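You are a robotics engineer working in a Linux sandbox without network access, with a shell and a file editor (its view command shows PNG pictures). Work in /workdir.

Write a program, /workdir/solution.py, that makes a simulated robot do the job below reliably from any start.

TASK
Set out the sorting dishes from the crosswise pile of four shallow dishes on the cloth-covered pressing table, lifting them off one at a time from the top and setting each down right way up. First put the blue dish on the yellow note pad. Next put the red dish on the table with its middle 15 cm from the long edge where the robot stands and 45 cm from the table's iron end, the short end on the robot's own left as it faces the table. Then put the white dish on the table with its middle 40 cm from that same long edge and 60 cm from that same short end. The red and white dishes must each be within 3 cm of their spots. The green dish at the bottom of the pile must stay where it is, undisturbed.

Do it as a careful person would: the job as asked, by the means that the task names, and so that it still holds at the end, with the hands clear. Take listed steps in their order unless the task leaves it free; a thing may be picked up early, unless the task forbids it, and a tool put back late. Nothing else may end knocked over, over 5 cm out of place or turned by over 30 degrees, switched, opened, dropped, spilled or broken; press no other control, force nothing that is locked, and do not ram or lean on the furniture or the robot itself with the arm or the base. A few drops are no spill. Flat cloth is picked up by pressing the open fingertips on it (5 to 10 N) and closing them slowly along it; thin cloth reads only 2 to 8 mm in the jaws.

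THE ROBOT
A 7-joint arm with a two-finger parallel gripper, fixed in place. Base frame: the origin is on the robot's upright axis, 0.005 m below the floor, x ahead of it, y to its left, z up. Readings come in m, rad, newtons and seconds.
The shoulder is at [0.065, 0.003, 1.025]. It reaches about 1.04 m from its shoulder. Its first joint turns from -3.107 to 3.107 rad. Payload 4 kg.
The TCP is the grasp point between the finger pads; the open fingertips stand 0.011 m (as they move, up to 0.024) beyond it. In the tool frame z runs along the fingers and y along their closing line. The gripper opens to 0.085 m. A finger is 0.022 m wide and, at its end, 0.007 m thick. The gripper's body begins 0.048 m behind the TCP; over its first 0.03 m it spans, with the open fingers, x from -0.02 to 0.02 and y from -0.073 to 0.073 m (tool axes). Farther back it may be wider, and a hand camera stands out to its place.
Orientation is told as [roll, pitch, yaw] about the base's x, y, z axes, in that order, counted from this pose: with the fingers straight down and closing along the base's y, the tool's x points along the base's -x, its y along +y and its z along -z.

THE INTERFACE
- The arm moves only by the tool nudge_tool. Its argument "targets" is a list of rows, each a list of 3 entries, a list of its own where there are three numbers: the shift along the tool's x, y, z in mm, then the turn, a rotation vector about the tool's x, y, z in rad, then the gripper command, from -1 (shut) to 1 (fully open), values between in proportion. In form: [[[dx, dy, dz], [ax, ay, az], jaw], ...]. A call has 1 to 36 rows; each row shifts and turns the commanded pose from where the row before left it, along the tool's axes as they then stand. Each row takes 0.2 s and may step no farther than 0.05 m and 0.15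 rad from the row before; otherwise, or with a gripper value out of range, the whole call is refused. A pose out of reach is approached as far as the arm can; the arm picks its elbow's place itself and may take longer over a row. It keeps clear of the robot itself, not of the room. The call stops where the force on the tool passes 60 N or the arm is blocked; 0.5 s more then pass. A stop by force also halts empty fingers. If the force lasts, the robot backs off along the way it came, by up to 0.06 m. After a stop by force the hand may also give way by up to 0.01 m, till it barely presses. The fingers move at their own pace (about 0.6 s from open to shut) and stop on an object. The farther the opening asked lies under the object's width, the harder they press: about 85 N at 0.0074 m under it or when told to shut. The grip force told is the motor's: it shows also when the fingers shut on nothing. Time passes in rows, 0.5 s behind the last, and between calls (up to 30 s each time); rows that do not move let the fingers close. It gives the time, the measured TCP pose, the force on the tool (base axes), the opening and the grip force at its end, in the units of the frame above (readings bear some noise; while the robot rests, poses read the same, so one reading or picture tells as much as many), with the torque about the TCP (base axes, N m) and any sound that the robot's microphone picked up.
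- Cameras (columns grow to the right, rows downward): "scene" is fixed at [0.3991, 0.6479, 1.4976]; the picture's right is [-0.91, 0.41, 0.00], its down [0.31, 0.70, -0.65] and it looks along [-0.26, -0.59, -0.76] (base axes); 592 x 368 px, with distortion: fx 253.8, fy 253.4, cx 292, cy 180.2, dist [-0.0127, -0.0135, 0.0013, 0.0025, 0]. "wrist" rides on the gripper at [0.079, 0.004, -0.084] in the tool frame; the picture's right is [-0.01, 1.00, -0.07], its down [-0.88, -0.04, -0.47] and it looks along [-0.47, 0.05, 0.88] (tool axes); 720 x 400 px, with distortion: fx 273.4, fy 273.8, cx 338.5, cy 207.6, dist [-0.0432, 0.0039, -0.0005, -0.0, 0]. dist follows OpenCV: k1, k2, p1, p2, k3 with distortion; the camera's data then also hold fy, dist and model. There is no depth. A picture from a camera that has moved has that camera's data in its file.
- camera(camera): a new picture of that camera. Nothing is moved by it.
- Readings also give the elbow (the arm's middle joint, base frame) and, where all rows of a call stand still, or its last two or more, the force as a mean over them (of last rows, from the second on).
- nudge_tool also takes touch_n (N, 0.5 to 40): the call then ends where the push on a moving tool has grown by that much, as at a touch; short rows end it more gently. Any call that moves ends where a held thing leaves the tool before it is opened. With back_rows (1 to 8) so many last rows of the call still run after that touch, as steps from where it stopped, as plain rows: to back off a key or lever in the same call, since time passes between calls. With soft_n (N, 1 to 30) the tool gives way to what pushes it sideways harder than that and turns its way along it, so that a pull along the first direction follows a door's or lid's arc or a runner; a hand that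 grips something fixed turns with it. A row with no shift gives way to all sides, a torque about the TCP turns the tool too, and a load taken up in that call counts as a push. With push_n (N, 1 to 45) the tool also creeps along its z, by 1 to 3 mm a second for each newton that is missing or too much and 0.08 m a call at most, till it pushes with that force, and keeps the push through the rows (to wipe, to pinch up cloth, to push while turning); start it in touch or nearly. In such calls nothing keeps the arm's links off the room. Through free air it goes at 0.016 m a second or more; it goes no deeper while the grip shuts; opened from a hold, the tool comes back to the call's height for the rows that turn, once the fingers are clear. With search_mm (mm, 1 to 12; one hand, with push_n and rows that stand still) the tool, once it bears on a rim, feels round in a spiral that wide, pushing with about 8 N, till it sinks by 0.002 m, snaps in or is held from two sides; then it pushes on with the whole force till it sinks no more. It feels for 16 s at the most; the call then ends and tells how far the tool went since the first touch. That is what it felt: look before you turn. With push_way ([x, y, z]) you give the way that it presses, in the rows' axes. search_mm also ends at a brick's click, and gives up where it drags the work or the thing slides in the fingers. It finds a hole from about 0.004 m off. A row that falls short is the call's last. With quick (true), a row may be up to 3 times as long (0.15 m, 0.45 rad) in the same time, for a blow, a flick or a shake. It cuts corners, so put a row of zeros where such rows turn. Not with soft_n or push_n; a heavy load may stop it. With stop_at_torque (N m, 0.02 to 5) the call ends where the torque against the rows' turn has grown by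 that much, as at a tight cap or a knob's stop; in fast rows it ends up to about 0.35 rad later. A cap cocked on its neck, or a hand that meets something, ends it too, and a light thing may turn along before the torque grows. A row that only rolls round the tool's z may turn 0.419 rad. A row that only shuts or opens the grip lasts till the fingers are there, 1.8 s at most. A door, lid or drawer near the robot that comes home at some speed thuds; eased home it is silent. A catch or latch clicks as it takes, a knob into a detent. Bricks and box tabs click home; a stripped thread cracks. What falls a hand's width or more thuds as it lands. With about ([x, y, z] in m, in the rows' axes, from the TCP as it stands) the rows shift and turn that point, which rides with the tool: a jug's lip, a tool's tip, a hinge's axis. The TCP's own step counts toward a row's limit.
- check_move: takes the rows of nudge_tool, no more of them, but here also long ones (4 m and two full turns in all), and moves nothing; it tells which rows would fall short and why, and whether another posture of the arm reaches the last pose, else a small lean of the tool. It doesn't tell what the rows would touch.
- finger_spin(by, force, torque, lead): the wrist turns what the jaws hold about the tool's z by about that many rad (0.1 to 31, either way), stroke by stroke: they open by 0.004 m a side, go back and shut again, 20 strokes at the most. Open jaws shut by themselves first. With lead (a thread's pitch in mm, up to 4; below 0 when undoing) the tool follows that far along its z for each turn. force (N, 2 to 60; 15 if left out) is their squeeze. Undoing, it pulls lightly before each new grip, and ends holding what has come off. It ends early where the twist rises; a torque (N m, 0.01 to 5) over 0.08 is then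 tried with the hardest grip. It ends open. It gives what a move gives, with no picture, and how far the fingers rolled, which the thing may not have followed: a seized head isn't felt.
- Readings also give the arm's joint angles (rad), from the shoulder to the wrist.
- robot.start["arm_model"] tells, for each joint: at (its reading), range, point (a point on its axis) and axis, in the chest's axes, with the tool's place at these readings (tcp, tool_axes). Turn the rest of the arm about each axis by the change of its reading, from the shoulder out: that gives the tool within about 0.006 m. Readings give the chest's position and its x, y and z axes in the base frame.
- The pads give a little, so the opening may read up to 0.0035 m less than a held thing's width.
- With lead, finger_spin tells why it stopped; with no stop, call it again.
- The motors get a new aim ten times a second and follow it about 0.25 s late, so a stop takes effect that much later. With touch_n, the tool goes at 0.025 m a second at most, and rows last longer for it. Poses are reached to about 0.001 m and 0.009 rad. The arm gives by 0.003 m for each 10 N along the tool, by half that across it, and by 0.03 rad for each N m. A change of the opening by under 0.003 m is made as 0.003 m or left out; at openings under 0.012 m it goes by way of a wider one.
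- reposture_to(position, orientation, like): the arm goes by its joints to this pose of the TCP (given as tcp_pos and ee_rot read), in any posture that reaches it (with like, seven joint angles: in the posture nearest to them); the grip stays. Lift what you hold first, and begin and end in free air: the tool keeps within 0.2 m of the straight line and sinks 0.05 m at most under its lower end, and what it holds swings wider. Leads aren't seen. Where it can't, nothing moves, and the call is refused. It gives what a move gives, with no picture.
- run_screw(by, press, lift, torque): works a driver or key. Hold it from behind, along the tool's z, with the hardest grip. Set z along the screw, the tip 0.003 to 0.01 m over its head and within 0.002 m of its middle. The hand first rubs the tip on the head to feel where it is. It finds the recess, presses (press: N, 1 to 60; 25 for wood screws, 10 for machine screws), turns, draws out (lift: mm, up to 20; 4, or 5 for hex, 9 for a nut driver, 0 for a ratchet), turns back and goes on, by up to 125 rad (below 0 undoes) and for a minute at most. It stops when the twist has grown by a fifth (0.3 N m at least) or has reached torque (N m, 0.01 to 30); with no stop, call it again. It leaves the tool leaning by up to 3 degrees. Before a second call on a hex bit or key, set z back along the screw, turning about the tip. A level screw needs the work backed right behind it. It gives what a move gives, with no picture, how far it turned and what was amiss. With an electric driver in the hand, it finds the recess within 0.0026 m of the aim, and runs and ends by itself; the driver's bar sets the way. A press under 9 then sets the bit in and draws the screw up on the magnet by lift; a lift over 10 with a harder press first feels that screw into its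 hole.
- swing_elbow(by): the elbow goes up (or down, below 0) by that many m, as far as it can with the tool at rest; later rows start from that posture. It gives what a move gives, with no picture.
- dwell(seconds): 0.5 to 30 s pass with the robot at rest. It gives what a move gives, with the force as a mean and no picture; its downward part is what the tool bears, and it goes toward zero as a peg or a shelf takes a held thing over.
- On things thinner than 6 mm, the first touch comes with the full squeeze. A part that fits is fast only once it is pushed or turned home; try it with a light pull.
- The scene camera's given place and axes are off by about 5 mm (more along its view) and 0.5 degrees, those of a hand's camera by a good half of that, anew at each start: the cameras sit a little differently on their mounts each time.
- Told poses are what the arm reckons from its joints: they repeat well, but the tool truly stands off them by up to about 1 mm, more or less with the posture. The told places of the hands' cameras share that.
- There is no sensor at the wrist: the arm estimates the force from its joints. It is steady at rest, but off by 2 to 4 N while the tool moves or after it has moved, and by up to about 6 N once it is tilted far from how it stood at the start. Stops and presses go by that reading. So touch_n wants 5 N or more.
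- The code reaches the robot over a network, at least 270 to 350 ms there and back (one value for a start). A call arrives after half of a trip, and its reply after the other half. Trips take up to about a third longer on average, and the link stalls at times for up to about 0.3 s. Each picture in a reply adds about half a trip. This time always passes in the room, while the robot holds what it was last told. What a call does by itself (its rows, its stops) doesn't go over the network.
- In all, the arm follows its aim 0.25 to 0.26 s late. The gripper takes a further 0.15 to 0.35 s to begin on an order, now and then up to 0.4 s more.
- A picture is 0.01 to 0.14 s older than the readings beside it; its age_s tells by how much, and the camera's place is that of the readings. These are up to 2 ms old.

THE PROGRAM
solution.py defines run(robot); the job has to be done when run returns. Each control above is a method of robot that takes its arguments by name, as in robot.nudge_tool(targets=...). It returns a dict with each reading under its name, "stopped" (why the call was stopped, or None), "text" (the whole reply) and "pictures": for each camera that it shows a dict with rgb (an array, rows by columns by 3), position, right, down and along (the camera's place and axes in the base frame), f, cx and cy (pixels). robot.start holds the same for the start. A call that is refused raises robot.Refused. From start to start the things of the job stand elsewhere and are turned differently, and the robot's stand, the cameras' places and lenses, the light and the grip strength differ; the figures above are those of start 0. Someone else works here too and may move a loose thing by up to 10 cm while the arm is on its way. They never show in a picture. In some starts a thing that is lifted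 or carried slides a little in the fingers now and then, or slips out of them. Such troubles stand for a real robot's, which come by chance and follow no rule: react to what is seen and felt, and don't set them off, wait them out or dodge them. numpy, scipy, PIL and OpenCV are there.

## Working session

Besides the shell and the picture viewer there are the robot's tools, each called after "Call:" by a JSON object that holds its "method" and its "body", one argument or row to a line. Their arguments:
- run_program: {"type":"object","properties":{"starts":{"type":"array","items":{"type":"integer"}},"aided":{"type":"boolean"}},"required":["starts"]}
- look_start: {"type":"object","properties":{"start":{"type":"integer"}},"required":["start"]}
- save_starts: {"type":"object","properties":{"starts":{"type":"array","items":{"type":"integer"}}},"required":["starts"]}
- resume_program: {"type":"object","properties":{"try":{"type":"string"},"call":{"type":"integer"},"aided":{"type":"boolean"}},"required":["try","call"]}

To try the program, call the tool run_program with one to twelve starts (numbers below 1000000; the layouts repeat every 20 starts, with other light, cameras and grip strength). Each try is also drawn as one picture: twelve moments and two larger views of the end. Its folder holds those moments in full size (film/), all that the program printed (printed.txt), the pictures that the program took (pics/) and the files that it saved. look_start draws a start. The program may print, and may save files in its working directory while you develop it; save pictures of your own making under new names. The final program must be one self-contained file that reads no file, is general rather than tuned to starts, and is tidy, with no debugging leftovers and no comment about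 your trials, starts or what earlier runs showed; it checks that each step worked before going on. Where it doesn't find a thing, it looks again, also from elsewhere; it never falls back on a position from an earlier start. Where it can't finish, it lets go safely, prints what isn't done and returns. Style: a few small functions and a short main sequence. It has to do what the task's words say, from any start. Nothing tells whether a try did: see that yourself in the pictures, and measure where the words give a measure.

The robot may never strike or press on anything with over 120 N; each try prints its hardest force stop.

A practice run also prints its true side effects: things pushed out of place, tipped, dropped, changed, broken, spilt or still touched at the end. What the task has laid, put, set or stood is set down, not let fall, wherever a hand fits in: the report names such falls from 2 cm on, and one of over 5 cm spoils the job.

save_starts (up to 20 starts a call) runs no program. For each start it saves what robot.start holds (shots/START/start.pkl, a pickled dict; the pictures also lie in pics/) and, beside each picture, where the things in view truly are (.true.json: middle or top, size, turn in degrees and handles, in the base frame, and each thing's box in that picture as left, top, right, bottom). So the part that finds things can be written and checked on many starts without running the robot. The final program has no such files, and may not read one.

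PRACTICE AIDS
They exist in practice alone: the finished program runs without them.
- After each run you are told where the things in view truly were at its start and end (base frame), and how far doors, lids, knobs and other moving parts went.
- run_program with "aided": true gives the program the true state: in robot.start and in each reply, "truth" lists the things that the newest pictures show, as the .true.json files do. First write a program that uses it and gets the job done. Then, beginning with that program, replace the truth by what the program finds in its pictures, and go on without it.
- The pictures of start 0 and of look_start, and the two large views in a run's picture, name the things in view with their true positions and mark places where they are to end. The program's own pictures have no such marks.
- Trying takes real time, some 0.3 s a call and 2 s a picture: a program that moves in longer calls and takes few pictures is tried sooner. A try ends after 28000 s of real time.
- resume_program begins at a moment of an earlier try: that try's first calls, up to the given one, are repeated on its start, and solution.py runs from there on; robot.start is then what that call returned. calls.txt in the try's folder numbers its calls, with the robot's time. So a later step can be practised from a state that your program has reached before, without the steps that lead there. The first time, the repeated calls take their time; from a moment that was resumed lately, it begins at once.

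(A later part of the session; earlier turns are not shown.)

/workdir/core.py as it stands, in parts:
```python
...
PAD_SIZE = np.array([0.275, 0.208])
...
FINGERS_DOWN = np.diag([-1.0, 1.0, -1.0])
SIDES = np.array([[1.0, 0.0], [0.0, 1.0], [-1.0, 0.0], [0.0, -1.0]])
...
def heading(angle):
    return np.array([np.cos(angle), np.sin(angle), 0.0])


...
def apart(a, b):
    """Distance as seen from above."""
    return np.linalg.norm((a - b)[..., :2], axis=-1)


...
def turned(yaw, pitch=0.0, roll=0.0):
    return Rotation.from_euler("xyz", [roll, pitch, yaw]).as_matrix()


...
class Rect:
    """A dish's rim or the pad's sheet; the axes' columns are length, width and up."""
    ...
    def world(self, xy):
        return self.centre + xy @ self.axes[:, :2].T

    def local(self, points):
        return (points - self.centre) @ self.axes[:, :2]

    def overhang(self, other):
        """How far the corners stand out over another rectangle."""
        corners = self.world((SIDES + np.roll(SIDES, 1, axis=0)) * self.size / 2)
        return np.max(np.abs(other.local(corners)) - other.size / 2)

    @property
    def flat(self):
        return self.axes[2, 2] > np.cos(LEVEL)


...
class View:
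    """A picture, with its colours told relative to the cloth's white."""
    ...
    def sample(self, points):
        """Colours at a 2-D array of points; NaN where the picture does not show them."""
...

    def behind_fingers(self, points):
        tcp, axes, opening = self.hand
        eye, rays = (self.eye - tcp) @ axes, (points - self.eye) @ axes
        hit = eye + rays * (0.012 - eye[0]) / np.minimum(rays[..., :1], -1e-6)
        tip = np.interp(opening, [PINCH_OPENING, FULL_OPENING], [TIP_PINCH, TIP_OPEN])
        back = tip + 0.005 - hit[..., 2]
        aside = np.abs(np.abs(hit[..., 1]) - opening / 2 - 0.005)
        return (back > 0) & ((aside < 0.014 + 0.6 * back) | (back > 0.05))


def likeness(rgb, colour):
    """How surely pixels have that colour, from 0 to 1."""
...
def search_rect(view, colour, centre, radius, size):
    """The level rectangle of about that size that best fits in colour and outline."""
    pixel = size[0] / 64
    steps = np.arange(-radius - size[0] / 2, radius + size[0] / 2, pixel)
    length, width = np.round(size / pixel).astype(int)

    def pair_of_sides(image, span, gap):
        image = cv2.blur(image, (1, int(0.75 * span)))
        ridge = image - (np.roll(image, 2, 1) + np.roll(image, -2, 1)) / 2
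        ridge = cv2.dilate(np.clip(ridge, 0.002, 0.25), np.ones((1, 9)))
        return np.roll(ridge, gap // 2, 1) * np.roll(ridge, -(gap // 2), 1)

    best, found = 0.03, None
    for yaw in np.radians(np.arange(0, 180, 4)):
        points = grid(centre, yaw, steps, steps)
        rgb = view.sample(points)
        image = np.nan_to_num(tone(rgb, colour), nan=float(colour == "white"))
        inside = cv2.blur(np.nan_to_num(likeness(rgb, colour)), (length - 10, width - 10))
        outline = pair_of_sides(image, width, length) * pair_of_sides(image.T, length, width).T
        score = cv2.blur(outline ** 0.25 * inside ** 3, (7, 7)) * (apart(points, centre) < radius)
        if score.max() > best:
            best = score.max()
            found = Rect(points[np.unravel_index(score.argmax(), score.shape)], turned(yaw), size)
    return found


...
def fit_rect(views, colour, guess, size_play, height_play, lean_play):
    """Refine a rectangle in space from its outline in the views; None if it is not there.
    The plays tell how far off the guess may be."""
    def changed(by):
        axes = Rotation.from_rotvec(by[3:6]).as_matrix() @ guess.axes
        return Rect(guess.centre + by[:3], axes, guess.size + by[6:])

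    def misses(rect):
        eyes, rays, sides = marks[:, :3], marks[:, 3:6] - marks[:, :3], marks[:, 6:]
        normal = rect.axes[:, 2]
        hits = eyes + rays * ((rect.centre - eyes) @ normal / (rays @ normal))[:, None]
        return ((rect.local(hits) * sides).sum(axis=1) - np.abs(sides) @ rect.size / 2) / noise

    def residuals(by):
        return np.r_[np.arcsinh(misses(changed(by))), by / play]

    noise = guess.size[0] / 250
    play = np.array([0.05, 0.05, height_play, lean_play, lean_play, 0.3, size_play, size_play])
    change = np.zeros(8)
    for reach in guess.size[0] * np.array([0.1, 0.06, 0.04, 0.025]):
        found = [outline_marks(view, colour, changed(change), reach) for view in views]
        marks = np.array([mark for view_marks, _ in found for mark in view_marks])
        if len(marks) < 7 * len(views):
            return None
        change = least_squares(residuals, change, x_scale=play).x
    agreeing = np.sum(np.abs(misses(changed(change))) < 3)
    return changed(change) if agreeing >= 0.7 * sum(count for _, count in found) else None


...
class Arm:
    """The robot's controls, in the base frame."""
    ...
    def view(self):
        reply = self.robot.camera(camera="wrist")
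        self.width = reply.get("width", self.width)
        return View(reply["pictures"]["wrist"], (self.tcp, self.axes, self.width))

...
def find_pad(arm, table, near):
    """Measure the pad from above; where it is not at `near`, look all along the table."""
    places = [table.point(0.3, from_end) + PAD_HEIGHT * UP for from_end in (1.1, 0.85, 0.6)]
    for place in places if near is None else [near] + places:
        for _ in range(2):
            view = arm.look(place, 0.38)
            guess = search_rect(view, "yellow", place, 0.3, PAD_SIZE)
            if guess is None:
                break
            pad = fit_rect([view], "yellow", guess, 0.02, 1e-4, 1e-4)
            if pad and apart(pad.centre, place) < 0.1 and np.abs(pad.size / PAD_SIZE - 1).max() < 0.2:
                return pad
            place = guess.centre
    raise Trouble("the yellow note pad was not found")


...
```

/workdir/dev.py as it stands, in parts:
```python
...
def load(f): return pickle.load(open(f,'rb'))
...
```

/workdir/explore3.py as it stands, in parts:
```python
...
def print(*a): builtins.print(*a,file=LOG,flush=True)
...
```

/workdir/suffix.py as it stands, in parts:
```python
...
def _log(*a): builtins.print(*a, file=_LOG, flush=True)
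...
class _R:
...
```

```bash
cd /workdir && cat suffix.py drop.py mv.py dev.py; ls runs; ls runs/007_start3; tail -40 runs/007_start3/log.txt
```

```text
# ---- development logging
import pickle, builtins
np.set_printoptions(precision=4, suppress=True, linewidth=220)
_LOG = open('log.txt', 'w'); _n = [0]; _notes = []
def _log(*a): builtins.print(*a, file=_LOG, flush=True)
def _short(r):
    if isinstance(r, Rect): return f'Rect {r.centre} yaw {np.degrees(bearing(r.axes[:,0])):.1f} tilt {np.degrees(np.arccos(min(1,r.axes[2,2]))):.1f} {r.size}'
    if isinstance(r, tuple): return ' ; '.join(_short(x) for x in r)
    if isinstance(r, Table): return f'Table {r.corner} {np.degrees(r.facing):.2f} red {r.goal("red")} white {r.goal("white")}'
    return str(r)[:100]
def _wrapf(name):
    f = globals()[name]
    def g(*a, **k):
        r = f(*a, **k); c = [x for x in a if isinstance(x, str)]; _log('##', name, c, _short(r))
        if (r is None or r is False) and name in ('see_dish', 'see_pad', 'find_edge', 'pick_up', 'in_place'): _notes.append(name + ''.join(c))
        return r
    globals()[name] = g
for _x in 'find_patch search_rect fit_rect find_height find_edge see_dish find_pad measure_table pick_up carry in_place choose_wall'.split(): _wrapf(_x)
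_view = Arm.view
def _v(self):
    v = _view(self); _n[0] += 1
    pickle.dump(dict(pic=v.picture, hand=v.hand), open(f'v{_n[0]:02d}.pkl', 'wb')); _log('view', _n[0]); return v
Arm.view = _v
class _R:
    def __init__(s, r): s._r = r; s.start = r.start; s.Refused = r.Refused
    def __getattr__(s, name):
        def g(**k):
            try: r = getattr(s._r, name)(**k)
            except s.Refused as e: _log(name, 'REFUSED', e, k); _notes.append('refused'); raise
            if name != 'camera':
                _log(name[:6], len(k.get('targets', [])), 't', r['t'], r['tcp_pos'], r['ee_rot'], 'w', r['width'], 'q', r['joint angles'], r['stopped'])
                if r['stopped'] and 'as was asked' not in r['stopped']: _notes.append(r['stopped'][:90])
            return r
        return g
_run = run
def run(robot):
    _run(_R(robot)); print(_notes)

_carry = carry; _dropped = set()
def carry(arm, table, colour, lever):
    if colour in _dropped: return _carry(arm, table, colour, lever)
    _dropped.add(colour)
    rng = np.random.default_rng(int(abs(arm.robot.start['pictures']['wrist']['f']) * 10) + len(_dropped))
    d = rng.uniform(0.04, 0.125); way = heading(bearing(table.goal(colour) - table.pile))
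    arm.glide(arm.aim[0] + d * way, turned(-0.2 * (colour == 'blue')) @ arm.aim[1])
    arm.grip(0.02); arm.glide(arm.aim[0] + 0.05 * UP); arm.grip(0)
    _notes.append(f'DROP {colour} {d:.3f}')
_sd = see_dish
def see_dish(*a):
    r = _sd(*a)
    if r and not r.flat: _notes.append('tilt %.0f' % np.degrees(np.arccos(r.axes[2, 2])))
    return r
_v0 = Arm.view
def _v1(self):
    r = self.robot.camera(camera="wrist"); v = View(r["pictures"]["wrist"], (self.tcp, self.axes, self.width)); _n[0] += 1
    T = r.get('truth') or []
    T = T['things'] if isinstance(T, dict) else T
    pickle.dump(dict(pic=v.picture, hand=v.hand, T={t['name']: t for t in T}), open(f'v{_n[0]:02d}.pkl', 'wb'))
    _log('view', _n[0], [(t['name'][:8], t['centre'], t['yaw'], t['tilt']) for t in T if 'dish' in t['name']]); return v
Arm.view = _v1
import sys,pickle,cv2,numpy as np,os
cols=int(sys.argv[1]); sc=float(sys.argv[2]); ims=[]
for f in sys.argv[3:]:
    im=pickle.load(open(f,'rb'))['pic']['rgb'][...,::-1] if f.endswith('pkl') else cv2.imread(f)
    im=cv2.resize(im,(int(720*sc),int(400*sc)),interpolation=cv2.INTER_AREA)
    cv2.putText(im,f.replace('runs/','')[-34:],(4,14),0,0.45,(0,160,0),1); ims.append(im)
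while len(ims)%cols: ims.append(ims[0]*0)
cv2.imwrite('tmp/mv.png',np.vstack([np.hstack(ims[i:i+cols]) for i in range(0,len(ims),cols)]))
import pickle,glob,numpy as np,cv2
np.set_printoptions(precision=4,suppress=True,linewidth=200)
NAME=dict(blue='button shell dish',red='snap dish',white='eyelet dish',green='button dish')
def load(f): return pickle.load(open(f,'rb'))
def proj(p,P):
    d=P-p['position']; z=np.maximum(d@p['along'],1e-3); x=d@p['right']/z; y=d@p['down']/z
    k1,k2,p1,p2,k3=p['dist']; r=x*x+y*y; g=1+r*(k1+r*(k2+r*k3))
    return p['cx']+p['f']*(x*g+2*p1*x*y+p2*(r+2*x*x)),p['cy']+p['fy']*(y*g+p1*(r+2*y*y)+2*p2*x*y)
def table(T):
    tb=T['pressing table top']; th=np.radians(tb['yaw']); u=np.array([np.cos(th),np.sin(th),0]); v=np.array([-u[1],u[0],0])
    return np.array(tb['top'])-u*.345+v*.65,u,v
002_start1
003_start0
004_start0
004_start10
004_start7
005_start0
005_start1
005_start12
005_start18
005_start19
005_start3
005_start6
005_start7
005_start9
006_start0
006_start22
006_start24
006_start3
007_start25
007_start28
007_start3
007_start31
007_start33
007_start36
calls.txt
film
film.png
log.txt
pics
printed.txt
solution.py
v01.pkl
v02.pkl
v03.pkl
v04.pkl
v05.pkl
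v06.pkl
v07.pkl
v08.pkl
v09.pkl
v10.pkl
v11.pkl
v12.pkl
v13.pkl
v14.pkl
v15.pkl
v16.pkl
v17.pkl
v18.pkl
v19.pkl
v20.pkl
v21.pkl
## fit_rect ['blue'] Rect [0.4523 0.2631 0.9824] yaw 130.4 tilt 20.3 [0.1334 0.0857]
nudge_ 2 t 87.3 [0.4922, 0.2847, 1.0117] [0.058, -0.351, 2.277] w 0.0256 q [0.272, 0.651, -0.241, 1.127, -0.183, 1.518, -1.307] None
nudge_ 18 t 91.9 [0.4869, 0.2896, 0.9946] [0.058, -0.351, 2.277] w 0.0256 q [0.281, 0.654, -0.241, 1.178, -0.183, 1.464, -1.304] None
nudge_ 1 t 92.9 [0.4871, 0.2896, 0.9949] [0.058, -0.351, 2.277] w 0.0256 q [0.281, 0.654, -0.241, 1.178, -0.183, 1.464, -1.304] None
nudge_ 1 t 94.4 [0.4876, 0.2892, 0.9953] [0.058, -0.351, 2.277] w 0.0028 q [0.281, 0.654, -0.241, 1.175, -0.183, 1.466, -1.304] None
nudge_ 3 t 96.0 [0.4874, 0.2886, 1.0115] [0.056, -0.351, 2.279] w 0.0028 q [0.283, 0.642, -0.239, 1.141, -0.187, 1.508, -1.312] None
## pick_up ['blue'] True
nudge_ 2 t 97.3 [0.4874, 0.2885, 1.0291] [0.056, -0.351, 2.277] w 0.0028 q [0.284, 0.634, -0.237, 1.101, -0.188, 1.557, -1.325] None
nudge_ 4 t 99.8 [0.4874, 0.2878, 1.0283] [0.004, 0.0, 2.302] w 0.0028 q [0.504, 0.52, -0.15, 1.225, 0.075, 1.405, -1.487] None
nudge_ 26 t 106.7 [0.6598, 0.2225, 1.0037] [-0.002, 0.0, -1.222] w 0.0028 q [0.192, 0.951, -0.646, 0.59, 0.515, 1.693, 1.384] None
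## carry ['blue'] None
nudge_ 24 t 112.3 [0.6603, 0.2225, 0.9815] [0.002, 0.007, -1.222] w 0.0028 q [0.168, 0.953, -0.648, 0.67, 0.508, 1.62, 1.367] None
nudge_ 24 t 114.4 [0.6603, 0.2227, 0.9818] [0.0, 0.004, -1.222] w 0.0028 q [0.173, 0.953, -0.644, 0.665, 0.508, 1.623, 1.367] stopped in row 6: the force on the tool changed by as much as was asked; the commanded pose now lies on the row's line, as far along as the tool got
nudge_ 1 t 115.9 [0.6603, 0.2226, 0.9814] [-0.001, 0.004, -1.222] w 0.026 q [0.173, 0.953, -0.644, 0.667, 0.508, 1.623, 1.367] None
nudge_ 2 t 117.2 [0.6601, 0.2225, 1.0111] [0.0, 0.004, -1.222] w 0.026 q [0.199, 0.949, -0.637, 0.562, 0.506, 1.714, 1.396] None
nudge_ 4 t 119.5 [0.6458, 0.2175, 1.0908] [0.0, 0.001, -1.213] w 0.0852 q [0.286, 0.951, -0.599, 0.246, 0.522, 1.983, 1.491] None
repost 0 t 124.8 [0.6339, 0.2653, 1.1084] [0.002, 0.142, -2.712] w 0.0852 q [0.429, 0.742, -0.005, 0.571, 0.005, 1.686, -0.003] None
view 15 [('button s', [0.701, 0.235, 0.96], -70.0, 0), ('snap dis', [0.363, 0.293, 0.98], 51.0, 0), ('eyelet d', [0.363, 0.293, 0.966], 141.0, 0), ('button d', [0.363, 0.293, 0.953], 51.0, 0)]
repost 0 t 127.6 [0.6661, 0.1799, 1.1085] [0.0, 0.143, -2.857] w 0.0852 q [0.291, 0.74, 0.017, 0.576, -0.012, 1.682, 0.002] None
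view 16 [('button s', [0.701, 0.235, 0.96], -70.0, 0), ('snap dis', [0.363, 0.293, 0.98], 51.0, 0), ('eyelet d', [0.363, 0.293, 0.966], 141.0, 0), ('button d', [0.363, 0.293, 0.953], 51.0, 0)]
## search_rect ['blue'] Rect [0.7024 0.2364 0.9633] yaw 112.0 tilt 0.0 [0.1334 0.0847]
## fit_rect ['blue'] Rect [0.7054 0.2364 0.9657] yaw 110.1 tilt 1.0 [0.1325 0.0846]
## fit_rect ['blue'] Rect [0.7056 0.2365 0.9656] yaw 110.0 tilt 0.0 [0.1324 0.0845]
## see_dish ['blue'] Rect [0.7056 0.2365 0.9656] yaw 110.0 tilt 0.0 [0.1324 0.0845]
repost 0 t 130.9 [0.6169, 0.2094, 1.2247] [0.0, 0.291, -2.786] w 0.0852 q [0.356, 0.564, 0.0, 0.545, 0.0, 1.742, 0.0] None
view 17 [('button s', [0.701, 0.235, 0.96], -70.0, 0), ('snap dis', [0.363, 0.293, 0.98], 51.0, 0), ('eyelet d', [0.363, 0.293, 0.966], 141.0, 0), ('button d', [0.363, 0.293, 0.953], 51.0, 0)]
## search_rect ['yellow'] None
repost 0 t 134.1 [0.6292, 0.1712, 1.2279] [0.003, 0.244, -2.854] w 0.0852 q [0.297, 0.648, 0.017, 0.361, -0.009, 1.89, 0.0] None
view 18 [('button s', [0.701, 0.235, 0.96], -70.0, 0), ('snap dis', [0.363, 0.293, 0.98], 51.0, 0), ('eyelet d', [0.363, 0.293, 0.966], 141.0, 0), ('button d', [0.363, 0.293, 0.953], 51.0, 0)]
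## search_rect ['yellow'] None
repost 0 t 138.0 [0.4587, 0.3118, 1.2302] [0.004, 0.19, -2.487] w 0.0852 q [0.651, 0.382, -0.028, 0.801, 0.017, 1.768, -0.016] None
view 19 [('button s', [0.701, 0.235, 0.96], -70.0, 0), ('snap dis', [0.363, 0.293, 0.98], 51.0, 0), ('eyelet d', [0.363, 0.293, 0.966], 141.0, 0), ('button d', [0.363, 0.293, 0.953], 51.0, 0)]
## search_rect ['yellow'] Rect [0.7037 0.2365 0.9493] yaw 112.0 tilt 0.0 [0.275 0.208]
## fit_rect ['yellow'] Rect [0.7021 0.2367 0.9493] yaw 111.6 tilt 0.0 [0.2644 0.199 ]
repost 0 t 141.6 [0.6194, 0.2094, 1.2258] [0.0, 0.293, -2.787] w 0.0852 q [0.374, 0.571, 0.056, 0.525, -0.037, 1.751, 0.01] None
view 20 [('button s', [0.701, 0.235, 0.96], -70.0, 0), ('snap dis', [0.363, 0.293, 0.98], 51.0, 0), ('eyelet d', [0.363, 0.293, 0.966], 141.0, 0), ('button d', [0.363, 0.293, 0.953], 51.0, 0)]
## search_rect ['yellow'] None
repost 0 t 146.3 [0.2841, 0.4512, 1.2304] [-0.002, 0.197, -2.035] w 0.0852 q [1.073, 0.37, -0.061, 0.822, 0.024, 1.752, -0.016] None
view 21 [('button s', [0.701, 0.235, 0.96], -70.0, 0), ('snap dis', [0.363, 0.293, 0.98], 51.0, 0), ('eyelet d', [0.363, 0.293, 0.966], 141.0, 0), ('button d', [0.363, 0.293, 0.953], 51.0, 0)]
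## search_rect ['yellow'] None
```

```bash
cd /workdir && sed -n 330,368p core.py; grep -n "yellow\|^view" runs/007_start33/log.txt | cut -c1-120; python mv.py 2 1 runs/007_start3/v17.pkl runs/007_start3/v19.pkl runs/007_start3/v08.pkl runs/007_start33/v17.pkl
```

```text
        at_ease = np.all((joints > self.limits[:, 0] + 0.3) & (joints < self.limits[:, 1] - 0.15))
        return joints, at_ease

    def jaw(self):
        return 2 * self.opening / FULL_OPENING - 1

    def grip(self, opening):
        self.opening = opening
        self.update(self.robot.nudge_tool(targets=[[[0, 0, 0], [0, 0, 0], self.jaw()]]), self.aim)

    def glide(self, path, axes=None, step=0.02, **options):
        """Follow straight lines through the points while turning to `axes`; True if it got there."""
        tcp, now = self.aim
        corners = np.vstack([tcp, path])
        way = np.r_[0, np.cumsum(np.linalg.norm(np.diff(corners, axis=0), axis=1))]
        first, last = self.angles(tcp, now), self.angles(corners[-1], now if axes is None else axes)
        count = int(max(way[-1] / step, np.abs(last - first).sum() / 0.11)) + 1
        for shares in np.array_split(np.arange(1, count + 1) / count, (count + 35) // 36):
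            rows = []
            for share in shares:
                then = turned(*(first + share * (last - first))) @ FINGERS_DOWN
                place = np.array([np.interp(share * way[-1], way, c) for c in corners.T])
                shift = self.within_reach(place, then) - tcp
                turn = Rotation.from_matrix(now.T @ then).as_rotvec()
                rows.append([(1000 * shift @ now).tolist(), turn.tolist(), self.jaw()])
                tcp, now = tcp + shift, then
            if not self.update(self.robot.nudge_tool(targets=rows, **options), (tcp, now)):
                return False
        return True

    def feel(self, target, step=0.001):
        """Creep toward the target; True if something was touched on the way."""
        return not self.glide(target, step=step, touch_n=TOUCH_N)

    def reposture(self, tcp, axes):
        try:
            reply = self.robot.reposture_to(position=tcp.tolist(),
                                            orientation=wrap(self.angles(tcp, axes))[::-1].tolist(),
                                            like=self.posture(tcp, axes)[0].tolist())
4:view 1 [('button s', [0.372, 0.292, 0.984], 137.0, 0), ('snap dis', [0.372, 0.292, 0.971], 47.0, 0), ('eyelet d', [0.3
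6:view 2 [('button s', [0.372, 0.292, 0.984], 137.0, 0), ('snap dis', [0.372, 0.292, 0.971], 47.0, 0), ('eyelet d', [0.3
10:view 3 [('button s', [0.372, 0.292, 0.984], 137.0, 0), ('snap dis', [0.372, 0.292, 0.971], 47.0, 0), ('eyelet d', [0.
12:view 4 [('button s', [0.372, 0.292, 0.984], 137.0, 0), ('snap dis', [0.372, 0.292, 0.971], 47.0, 0), ('eyelet d', [0.
18:view 5 [('button s', [0.372, 0.292, 0.984], 137.0, 0), ('snap dis', [0.372, 0.292, 0.971], 47.0, 0), ('eyelet d', [0.
21:view 6 [('button s', [0.372, 0.292, 0.984], 137.0, 0), ('snap dis', [0.372, 0.292, 0.971], 47.0, 0), ('eyelet d', [0.
24:view 7 [('button s', [0.372, 0.292, 0.984], 137.0, 0), ('snap dis', [0.372, 0.292, 0.971], 47.0, 0), ('eyelet d', [0.
26:## find_patch ['yellow'] [0.5469 0.0869 0.9404]
28:view 8 [('button s', [0.372, 0.292, 0.984], 137.0, 0), ('snap dis', [0.372, 0.292, 0.971], 47.0, 0), ('eyelet d', [0.
29:## search_rect ['yellow'] Rect [0.5336 0.0913 0.9404] yaw 176.0 tilt 0.0 [0.275 0.208]
30:## fit_rect ['yellow'] Rect [0.5341 0.0923 0.9404] yaw 176.3 tilt 0.0 [0.2605 0.1965]
34:view 9 [('button s', [0.372, 0.292, 0.984], 137.0, 0), ('snap dis', [0.372, 0.292, 0.971], 47.0, 0), ('eyelet d', [0.
36:view 10 [('button s', [0.372, 0.292, 0.984], 137.0, 0), ('snap dis', [0.372, 0.292, 0.971], 47.0, 0), ('eyelet d', [0
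44:view 11 [('button s', [0.372, 0.292, 0.984], 137.0, 0), ('snap dis', [0.372, 0.292, 0.971], 47.0, 0), ('eyelet d', [0
60:view 12 [('button s', [0.428, 0.231, 0.972], 132.0, 17), ('snap dis', [0.372, 0.292, 0.971], 47.0, 0), ('eyelet d', [
62:view 13 [('button s', [0.428, 0.231, 0.972], 132.0, 17), ('snap dis', [0.372, 0.292, 0.971], 47.0, 0), ('eyelet d', [
69:view 14 [('button s', [0.428, 0.231, 0.972], 132.0, 17), ('snap dis', [0.372, 0.292, 0.971], 47.0, 0), ('eyelet d', [
87:view 15 [('button s', [0.541, 0.088, 0.952], 130.0, 0), ('snap dis', [0.372, 0.293, 0.971], 47.0, 0), ('eyelet d', [0
89:view 16 [('button s', [0.541, 0.088, 0.952], 130.0, 0), ('snap dis', [0.372, 0.293, 0.971], 47.0, 0), ('eyelet d', [0
95:view 17 [('button s', [0.541, 0.088, 0.952], 130.0, 0), ('snap dis', [0.372, 0.293, 0.971], 47.0, 0), ('eyelet d', [0
96:## search_rect ['yellow'] None
98:view 18 [('button s', [0.541, 0.088, 0.952], 130.0, 0), ('snap dis', [0.372, 0.293, 0.971], 47.0, 0), ('eyelet d', [0
99:## search_rect ['yellow'] Rect [0.5347 0.091  0.9404] yaw 176.0 tilt 0.0 [0.275 0.208]
100:## fit_rect ['yellow'] Rect [0.532  0.092  0.9404] yaw 176.6 tilt 0.0 [0.2631 0.1988]
102:view 19 [('button s', [0.541, 0.088, 0.952], 130.0, 0), ('snap dis', [0.372, 0.293, 0.971], 47.0, 0), ('eyelet d', [
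103:## search_rect ['yellow'] None
105:view 20 [('button s', [0.541, 0.088, 0.952], 130.0, 0), ('snap dis', [0.372, 0.293, 0.971], 47.0, 0), ('eyelet d', [
106:## search_rect ['yellow'] None
108:view 21 [('button s', [0.541, 0.088, 0.952], 130.0, 0), ('snap dis', [0.372, 0.293, 0.971], 47.0, 0), ('eyelet d', [
109:## search_rect ['yellow'] None
```

View /workdir/tmp/mv.png

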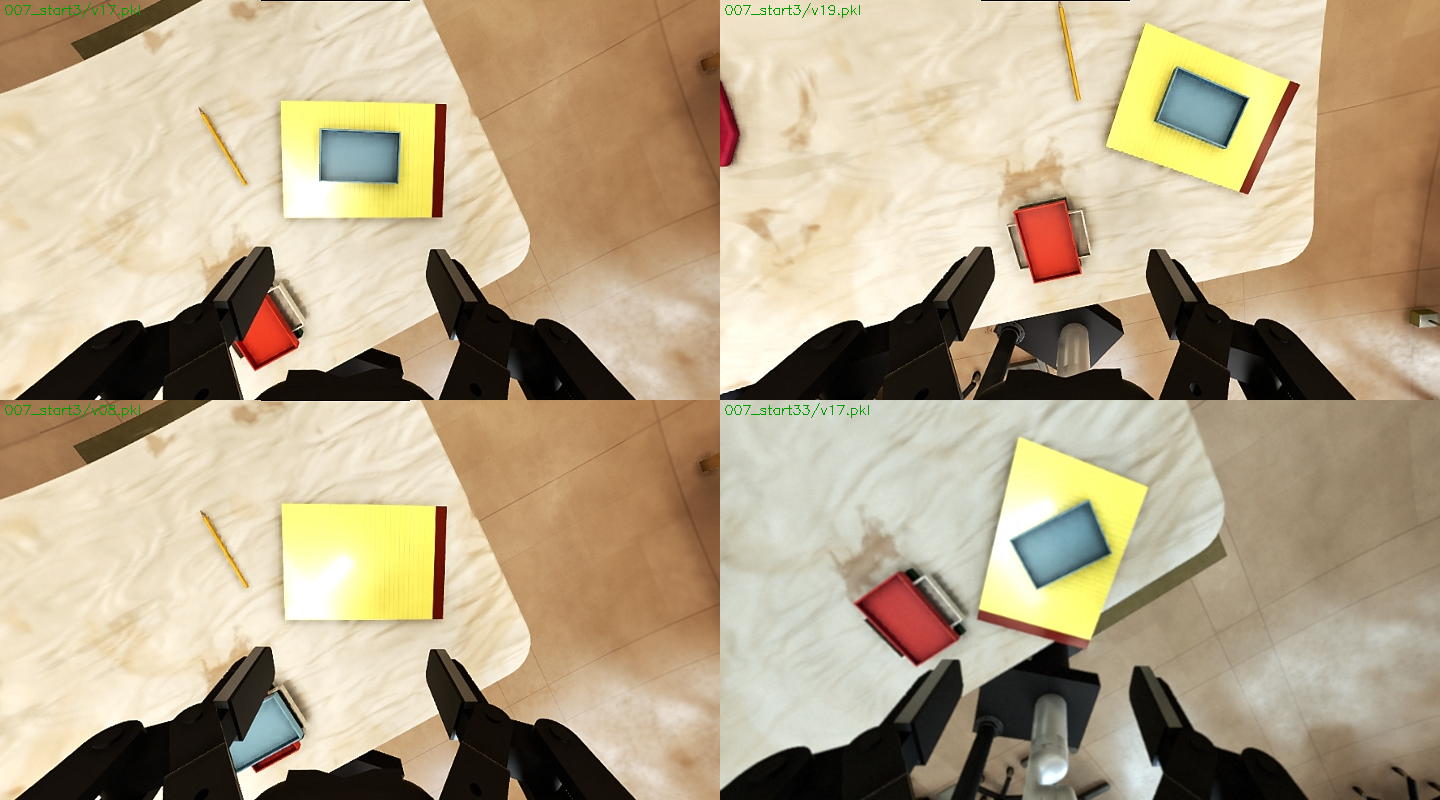

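```bash
cd /workdir && ls runs/005_start3 | head -50; python - <<'E'
import pickle,glob
d=pickle.load(open(sorted(glob.glob('runs/005_start3/*.pkl'))[0],'rb')); print(d.keys()); 
d=pickle.load(open('runs/007_start3/v17.pkl','rb')); print(d['T'].keys()); print([v for k,v in d['T'].items() if 'pad' in k])
E
nproc
```

```text
calls.txt
film
film.png
log.txt
pics
printed.txt
solution.py
v01_survey.pkl
v02_survey.pkl
v03_survey.pkl
v04_end.pkl
v05_over_blue.pkl
v06_over_blue.pkl
v07_pre_blue.pkl
v08_lift_blue.pkl
v09_carry_blue.pkl
v10_after_blue.pkl
v11_after_blue.pkl
v12_over_red.pkl
v13_over_red.pkl
v14_pre_red.pkl
v15_lift_red.pkl
v16_carry_red.pkl
v17_after_red.pkl
v18_after_red.pkl
v19_over_white.pkl
v20_over_white.pkl
v21_pre_white.pkl
v22_lift_white.pkl
v23_carry_white.pkl
v24_after_white.pkl
v25_after_white.pkl
v26_over_green.pkl
dict_keys(['pic', 'T', 'now'])
dict_keys(['button shell dish', 'yellow note pad', 'snap dish', 'pressing table top', 'eyelet dish', 'pencil', 'button dish'])
[{'name': 'yellow note pad', 'centre': [0.699, 0.225, 0.95], 'size': [0.286, 0.2, 0.008], 'yaw': 112.0, 'tilt': 0, 'foot_top_z': [0.946, 0.954]}]
2
```

```bash
cd /workdir && cat > off3.py <<'E'
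import pickle,glob,numpy as np,sys,importlib
import core
from core import *
np.set_printoptions(precision=3,suppress=True,linewidth=200)
n=0;bad=0
for f in sorted(glob.glob('runs/007_*/v*.pkl'))+sorted(glob.glob('runs/005_*/v*survey.pkl'))+sorted(glob.glob('runs/005_*/v*after_blue.pkl')):
    d=pickle.load(open(f,'rb')); T=d['T']
    if 'yellow note pad' not in T: continue
    p=T['yellow note pad']; c=np.array(p['centre']); c[2]=p['foot_top_z'][1]
    hand=d.get('hand')
    if hand is None:
        nw=d['now']; hand=(np.array(nw['tcp_pos']),turned(*nw['ee_rot'][::-1])@FINGERS_DOWN,nw['width'])
    v=View(d['pic'],hand)
    R=Rect(c,turned(np.radians(p['yaw'])),np.array(p['size'][:2]))
    pts=R.world(np.stack(np.meshgrid(np.linspace(-.5,.5,20),np.linspace(-.5,.5,20)),-1)*R.size)
    rgb=v.sample(pts); vis=np.isfinite(rgb[...,0]).mean()
    if vis<0.97 or v.eye[2]-c[2]<0.3: continue
    g=search_rect(v,'yellow',c+[0.03,0.02,0],0.3,PAD_SIZE)
    r=g and fit_rect([v],'yellow',g,0.02,1e-4,1e-4)
    n+=1; bad+=r is None
    if r is None or '-v' in sys.argv or abs(abs(R.local(r.centre)[0])-0.011)>0.008 or abs(R.local(r.centre)[1])>0.008 or np.abs(r.size-R.size+[0.022,0]).max()>0.008:
        print(f[5:],'yellow %.2f'%np.nanmean(likeness(rgb,'yellow')), g and R.local(g.centre), r and (R.local(r.centre), r.size-R.size))
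print(n,bad)
E
time python off3.py
```

```text
007_start28/v20.pkl yellow 0.49 None None
007_start28/v39.pkl yellow 0.49 None None
007_start3/v01.pkl yellow 0.85 [ 0.008 -0.004] (array([ 0.011, -0.01 ]), array([-0.025,  0.008]))
007_start3/v17.pkl yellow 0.49 None None
007_start3/v18.pkl yellow 0.45 None None
007_start3/v20.pkl yellow 0.48 None None
007_start31/v02.pkl yellow 0.86 [-0.003 -0.003] (array([ 0.003, -0.005]), array([-0.024, -0.004]))
007_start31/v19.pkl yellow 0.55 [-0.162  0.236] None
007_start31/v38.pkl yellow 0.55 [-0.158  0.238] None
007_start33/v17.pkl yellow 0.52 None None
007_start33/v19.pkl yellow 0.50 None None
007_start36/v02.pkl yellow 0.82 [ 0.008 -0.   ] (array([0.012, 0.006]), array([-0.031, -0.008]))
007_start36/v08.pkl yellow 0.69 [ 0.008 -0.005] (array([0.011, 0.001]), array([-0.031, -0.009]))
007_start36/v17.pkl yellow 0.54 [ 0.008 -0.005] (array([0.011, 0.001]), array([-0.03 , -0.009]))
007_start36/v36.pkl yellow 0.54 [ 0.008 -0.005] (array([0.011, 0.001]), array([-0.031, -0.009]))
005_start0/v02_survey.pkl yellow 0.89 [ 0.009 -0.002] (array([ 0.014, -0.   ]), array([-0.031, -0.006]))
005_start7/v01_survey.pkl yellow 0.81 [0.012 0.005] (array([0.011, 0.002]), array([-0.03 , -0.006]))
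005_start7/v02_survey.pkl yellow 0.76 [0.007 0.005] (array([0.005, 0.001]), array([-0.033, -0.008]))
43 9
real	0m22.235s
user	0m22.001s
sys	0m0.328s
```

```bash
cd /workdir && python mv.py 2 1 runs/007_start28/v20.pkl runs/007_start31/v19.pkl runs/007_start36/v17.pkl runs/007_start28/v08.pkl; python - <<'E'
import pickle,glob,numpy as np
for f in sorted(glob.glob('/workdir/runs/00[67]_*/v08.pkl')):
    rgb=np.asarray(pickle.load(open(f,'rb'))['pic']['rgb'],np.float32); p=rgb.min(2)
    print(f[-22:],np.median(rgb[p>=np.percentile(p,82)],axis=0),(p>=250).mean().round(3),(rgb[...,:2].min(2)>=250).mean().round(3))
E
```

```text
uns/006_start0/v08.pkl [222. 205. 191.] 0.0 0.0
ns/006_start22/v08.pkl [229. 213. 208.] 0.006 0.006
ns/006_start24/v08.pkl [236. 235. 200.] 0.005 0.016
uns/006_start3/v08.pkl [238. 229. 210.] 0.0 0.049
ns/007_start25/v08.pkl [177. 173. 142.] 0.0 0.0
ns/007_start28/v08.pkl [185. 173. 153.] 0.0 0.0
uns/007_start3/v08.pkl [246. 234. 210.] 0.006 0.05
ns/007_start31/v08.pkl [215. 198. 187.] 0.0 0.0
ns/007_start33/v08.pkl [203. 207. 195.] 0.004 0.051
ns/007_start36/v08.pkl [253. 243. 190.] 0.0 0.055
```

View /workdir/tmp/mv.png

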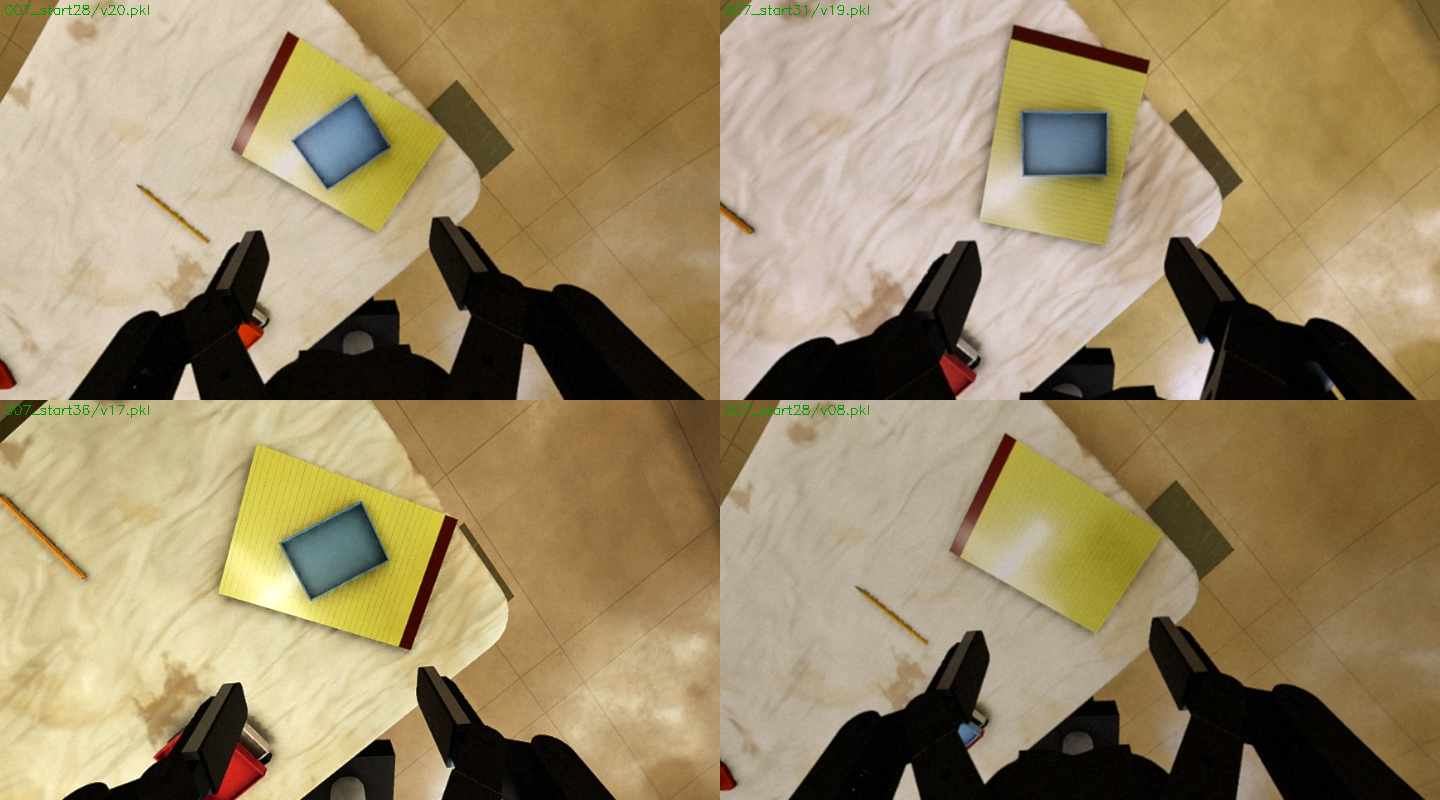

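```bash
cd /workdir && cp core.py core_v7.py && python - <<'E'
s=open('core.py').read()
s=s.replace('''        inside = cv2.blur(np.nan_to_num(likeness(rgb, colour)), (length - 10, width - 10))
''','''        alike = np.nan_to_num(likeness(rgb, colour))
        if colour == "yellow":  # glare and a dish leave holes in the pad's colour
            alike = cv2.morphologyEx(alike, cv2.MORPH_CLOSE, np.ones((35, 35)))
        inside = cv2.blur(alike, (length - 10, width - 10))
''')
open('core.py','w').write(s)
E
sed -e 's/^    return found$/    global BEST; BEST=best\n    return found/' -e 's/^    return changed(change) if agreeing/    global AG; AG=(agreeing,sum(count for _, count in found))\n&/' core.py > coredbg.py
sed -e 's/import core/import coredbg as core/; s/from core import/from coredbg import/' -e "s/print(f\[5:\],/print(f[5:],round(core.BEST,3),core.AG[0],core.AG[1],/" off3.py > off4.py; python off4.py -v
```

```text
007_start25/v01.pkl 0.25 20 20 yellow 0.89 [0.019 0.005] (array([ 0.014, -0.   ]), array([-0.027, -0.005]))
007_start25/v02.pkl 0.25 20 20 yellow 0.89 [0.012 0.   ] (array([ 0.013, -0.001]), array([-0.027, -0.005]))
007_start25/v08.pkl 0.25 20 20 yellow 0.82 [ 0.017 -0.   ] (array([ 0.014, -0.   ]), array([-0.028, -0.007]))
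007_start25/v17.pkl 0.25 20 20 yellow 0.65 [ 0.017 -0.   ] (array([0.015, 0.   ]), array([-0.028, -0.006]))
007_start25/v36.pkl 0.25 20 20 yellow 0.65 [ 0.017 -0.   ] (array([ 0.014, -0.   ]), array([-0.028, -0.006]))
007_start28/v02.pkl 0.177 20 20 yellow 0.83 [ 0.017 -0.004] (array([ 0.01 , -0.006]), array([-0.028, -0.007]))
007_start28/v08.pkl 0.169 19 20 yellow 0.65 [0.013 0.   ] (array([ 0.01 , -0.002]), array([-0.027, -0.005]))
007_start28/v20.pkl 0.161 19 20 yellow 0.49 [0.013 0.   ] (array([ 0.01 , -0.001]), array([-0.027, -0.006]))
007_start28/v39.pkl 0.156 19 20 yellow 0.49 [0.013 0.   ] (array([ 0.01 , -0.001]), array([-0.027, -0.006]))
007_start3/v01.pkl 0.225 15 15 yellow 0.85 [ 0.008 -0.004] (array([ 0.011, -0.01 ]), array([-0.025,  0.008]))
007_start3/v02.pkl 0.245 20 20 yellow 0.86 [ 0.012 -0.004] (array([ 0.013, -0.006]), array([-0.025, -0.001]))
007_start3/v08.pkl 0.112 19 20 yellow 0.61 [ 0.01  -0.009] (array([ 0.012, -0.005]), array([-0.023, -0.004]))
007_start3/v17.pkl 0.124 19 20 yellow 0.49 [ 0.014 -0.009] (array([ 0.011, -0.005]), array([-0.023, -0.004]))
007_start3/v18.pkl 0.164 19 20 yellow 0.45 [ 0.008 -0.004] (array([ 0.011, -0.005]), array([-0.025, -0.004]))
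007_start3/v19.pkl 0.226 20 20 yellow 0.64 [ 0.012 -0.004] (array([ 0.012, -0.006]), array([-0.025, -0.003]))
007_start3/v20.pkl 0.128 18 20 yellow 0.48 [ 0.014 -0.009] (array([ 0.011, -0.005]), array([-0.022, -0.003]))
007_start3/v21.pkl 0.223 20 20 yellow 0.63 [ 0.012 -0.004] (array([ 0.013, -0.005]), array([-0.026, -0.002]))
007_start31/v02.pkl 0.218 20 20 yellow 0.86 [-0.003 -0.003] (array([ 0.003, -0.005]), array([-0.024, -0.004]))
007_start31/v10.pkl 0.206 19 20 yellow 0.81 [-0.     0.003] (array([ 0.003, -0.001]), array([-0.024, -0.003]))
007_start31/v19.pkl 0.172 20 20 yellow 0.55 [-0.     0.003] (array([ 0.004, -0.   ]), array([-0.024, -0.003]))
007_start31/v38.pkl 0.169 20 20 yellow 0.55 [-0.     0.003] (array([ 0.004, -0.   ]), array([-0.024, -0.003]))
007_start31/v40.pkl 0.21 19 19 yellow 0.58 [-0.     0.003] (array([ 0.004, -0.001]), array([-0.024, -0.003]))
007_start33/v01.pkl 0.18 20 20 yellow 0.78 [0.011 0.004] (array([0.011, 0.003]), array([-0.027, -0.004]))
007_start33/v08.pkl 0.18 19 20 yellow 0.70 [0.011 0.004] (array([0.012, 0.002]), array([-0.027, -0.005]))
007_start33/v17.pkl 0.176 19 20 yellow 0.52 [0.014 0.005] (array([0.011, 0.002]), array([-0.027, -0.004]))
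007_start33/v19.pkl 0.153 19 20 yellow 0.50 [ 0.011 -0.   ] (array([0.011, 0.003]), array([-0.026, -0.004]))
007_start36/v02.pkl 0.25 20 20 yellow 0.82 [ 0.008 -0.   ] (array([0.012, 0.006]), array([-0.031, -0.008]))
007_start36/v08.pkl 0.25 19 20 yellow 0.69 [ 0.008 -0.005] (array([0.011, 0.001]), array([-0.031, -0.009]))
007_start36/v17.pkl 0.25 20 20 yellow 0.54 [ 0.008 -0.005] (array([0.011, 0.001]), array([-0.03 , -0.009]))
007_start36/v36.pkl 0.25 20 20 yellow 0.54 [ 0.008 -0.005] (array([0.011, 0.001]), array([-0.031, -0.009]))
005_start0/v02_survey.pkl 0.25 20 20 yellow 0.89 [ 0.009 -0.002] (array([ 0.014, -0.   ]), array([-0.031, -0.006]))
005_start1/v01_survey.pkl 0.184 20 20 yellow 0.84 [0.005 0.003] (array([0.01 , 0.001]), array([-0.025, -0.004]))
005_start1/v02_survey.pkl 0.184 20 20 yellow 0.81 [0.005 0.007] (array([0.009, 0.006]), array([-0.028, -0.005]))
005_start12/v01_survey.pkl 0.245 20 20 yellow 0.88 [0.015 0.001] (array([ 0.016, -0.001]), array([-0.024, -0.003]))
005_start18/v01_survey.pkl 0.25 20 20 yellow 0.84 [ 0.012 -0.006] (array([ 0.011, -0.006]), array([-0.028, -0.004]))
005_start19/v01_survey.pkl 0.122 18 20 yellow 0.65 [ 0.014 -0.003] (array([ 0.015, -0.003]), array([-0.03 , -0.007]))
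005_start3/v01_survey.pkl 0.224 20 20 yellow 0.83 [ 0.008 -0.004] (array([ 0.01 , -0.005]), array([-0.025, -0.002]))
005_start3/v02_survey.pkl 0.246 20 20 yellow 0.85 [ 0.012 -0.004] (array([ 0.013, -0.006]), array([-0.025, -0.001]))
005_start6/v01_survey.pkl 0.25 20 20 yellow 0.84 [ 0.007 -0.003] (array([ 0.006, -0.003]), array([-0.026, -0.004]))
005_start6/v02_survey.pkl 0.25 20 20 yellow 0.84 [ 0.007 -0.007] (array([ 0.009, -0.008]), array([-0.029, -0.007]))
005_start7/v01_survey.pkl 0.25 20 20 yellow 0.81 [0.012 0.005] (array([0.011, 0.002]), array([-0.03 , -0.006]))
005_start7/v02_survey.pkl 0.25 20 20 yellow 0.76 [0.007 0.005] (array([0.005, 0.001]), array([-0.033, -0.008]))
005_start9/v01_survey.pkl 0.248 19 19 yellow 0.83 [0.011 0.002] (array([0.012, 0.002]), array([-0.024, -0.002]))
43 0
```

```bash
cd /workdir && python - <<'E'
s=open('core.py').read()
s=s.replace('''    def overhang(self, other):
        """How far the corners stand out over another rectangle."""
        corners = self.world((SIDES + np.roll(SIDES, 1, axis=0)) * self.size / 2)
        return np.max(np.abs(other.local(corners)) - other.size / 2)

''','''    def overhang(self, other):
        """How far the corners stand out over another rectangle."""
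        return np.max(np.abs(other.local(self.corners)) - other.size / 2)

    @property
    def corners(self):
        return self.world((SIDES + np.roll(SIDES, 1, axis=0)) * self.size / 2)

''')
s=s.replace('''    def behind_fingers(self, points):''','''    def shows(self, rect):
        return np.isfinite(self.sample(rect.corners[None])).all()

    def behind_fingers(self, points):''')
s=s.replace("if pad and apart(pad.centre, place) < 0.1 and np.abs","if pad and view.shows(pad) and np.abs")
open('core.py','w').write(s)

s=open('suffix.py').read()
s=s.replace('''pickle.dump(dict(pic=v.picture, hand=v.hand), open(f'v{_n[0]:02d}.pkl', 'wb')); _log('view', _n[0]); return v''',
'''pickle.dump(dict(pic=v.picture, hand=v.hand, T=dict(_T)), open(f'v{_n[0]:02d}.pkl', 'wb'))
    _log('view', _n[0], [(t['name'][:8], t['centre'], t['yaw'], t['tilt']) for t in _T.values() if 'dish' in t['name'] or 'pad' in t['name']]); return v''')
s=s.replace("_notes = []","_notes = []; _T = {}; _T0 = {}")
s=s.replace('''            if name != 'camera':''','''            _truth(r)
            if name != 'camera':''')
s=s.replace('''_run = run
def run(robot):
    _run(_R(robot)); print(_notes)''','''def _truth(r):
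    T = r.get('truth') or []
    for t in (T['things'] if isinstance(T, dict) else T): _T[t['name']] = t; _T0.setdefault(t['name'], t)
_run = run
def run(robot):
    _truth(robot.start); _run(_R(robot)); print(_n, _notes)
    if _T:
        tb = _T['pressing table top']; u = heading(np.radians(tb['yaw'])); u = u * np.sign(u[0]); v = np.array([-u[1], u[0], 0]); o = np.array(tb['top']) - .345 * u + .65 * v
        c = lambda n, T=_T: np.array(T[n]['centre']); R = lambda n: Rect(c(n), turned(np.radians(_T[n]['yaw'])), np.array(_T[n]['size'][:2]))
        print('red', np.round(1000 * (np.array([u, -v]) @ (c('snap dish') - o) - [.15, .45])), 'white', np.round(1000 * (np.array([u, -v]) @ (c('eyelet dish') - o) - [.4, .6])),
              'blue', round(1000 * R('button shell dish').overhang(R('yellow note pad'))), 'green', round(1000 * apart(c('button dish'), c('button dish', _T0)), 1), 'pad', round(1000 * apart(c('yellow note pad'), c('yellow note pad', _T0))), tb.get('size'))''')
open('suffix.py','w').write(s)
s=open('drop.py').read()
s=s[:s.index('_v0 = Arm.view')]
open('drop.py','w').write(s)
E
cat core.py suffix.py > solution.py; python -c "import ast;ast.parse(open('solution.py').read())"; python - <<'E'
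import json,glob
for i in range(20):
    for f in glob.glob(f'/workdir/shots/{i}/pics/*scene*.true.json'):
        T=json.load(open(f)); T=T['things'] if isinstance(T,dict) else T
        print(i,[(t.get('top'),t['yaw'],t.get('size')) for t in T if t['name']=='pressing table top'])
E
```

```text
0 [([0.414, 0.524, 0.95], 51.0, [0.66, 1.26])]
1 [([0.602, 0.103, 0.936], 4.0, [0.66, 1.26])]
2 [([0.459, 0.449, 0.952], 39.0, [0.66, 1.26])]
3 [([0.381, 0.505, 0.946], 51.0, [0.66, 1.26])]
4 [([0.431, 0.436, 0.95], 40.0, [0.66, 1.26])]
5 [([0.361, 0.474, 0.946], 50.0, [0.66, 1.26])]
6 [([0.509, 0.441, 0.949], 43.0, [0.66, 1.26])]
7 [([0.517, 0.43, 0.936], 41.0, [0.66, 1.26])]
8 [([0.403, 0.464, 0.943], 43.0, [0.66, 1.26])]
9 [([0.4, 0.448, 0.949], 49.0, [0.66, 1.26])]
10 [([0.318, 0.515, 0.953], 52.0, [0.66, 1.26])]
11 [([0.409, 0.441, 0.954], 46.0, [0.66, 1.26])]
12 [([0.384, 0.451, 0.943], 43.0, [0.66, 1.26])]
13 [([0.404, 0.502, 0.938], 47.0, [0.66, 1.26])]
14 [([0.393, 0.46, 0.947], 47.0, [0.66, 1.26])]
15 [([0.395, 0.441, 0.94], 42.0, [0.66, 1.26])]
16 [([0.424, 0.428, 0.948], 40.0, [0.66, 1.26])]
17 [([0.388, 0.456, 0.951], 48.0, [0.66, 1.26])]
18 [([0.421, 0.394, 0.94], 40.0, [0.66, 1.26])]
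19 [([0.369, 0.551, 0.936], 50.0, [0.66, 1.26])]
```

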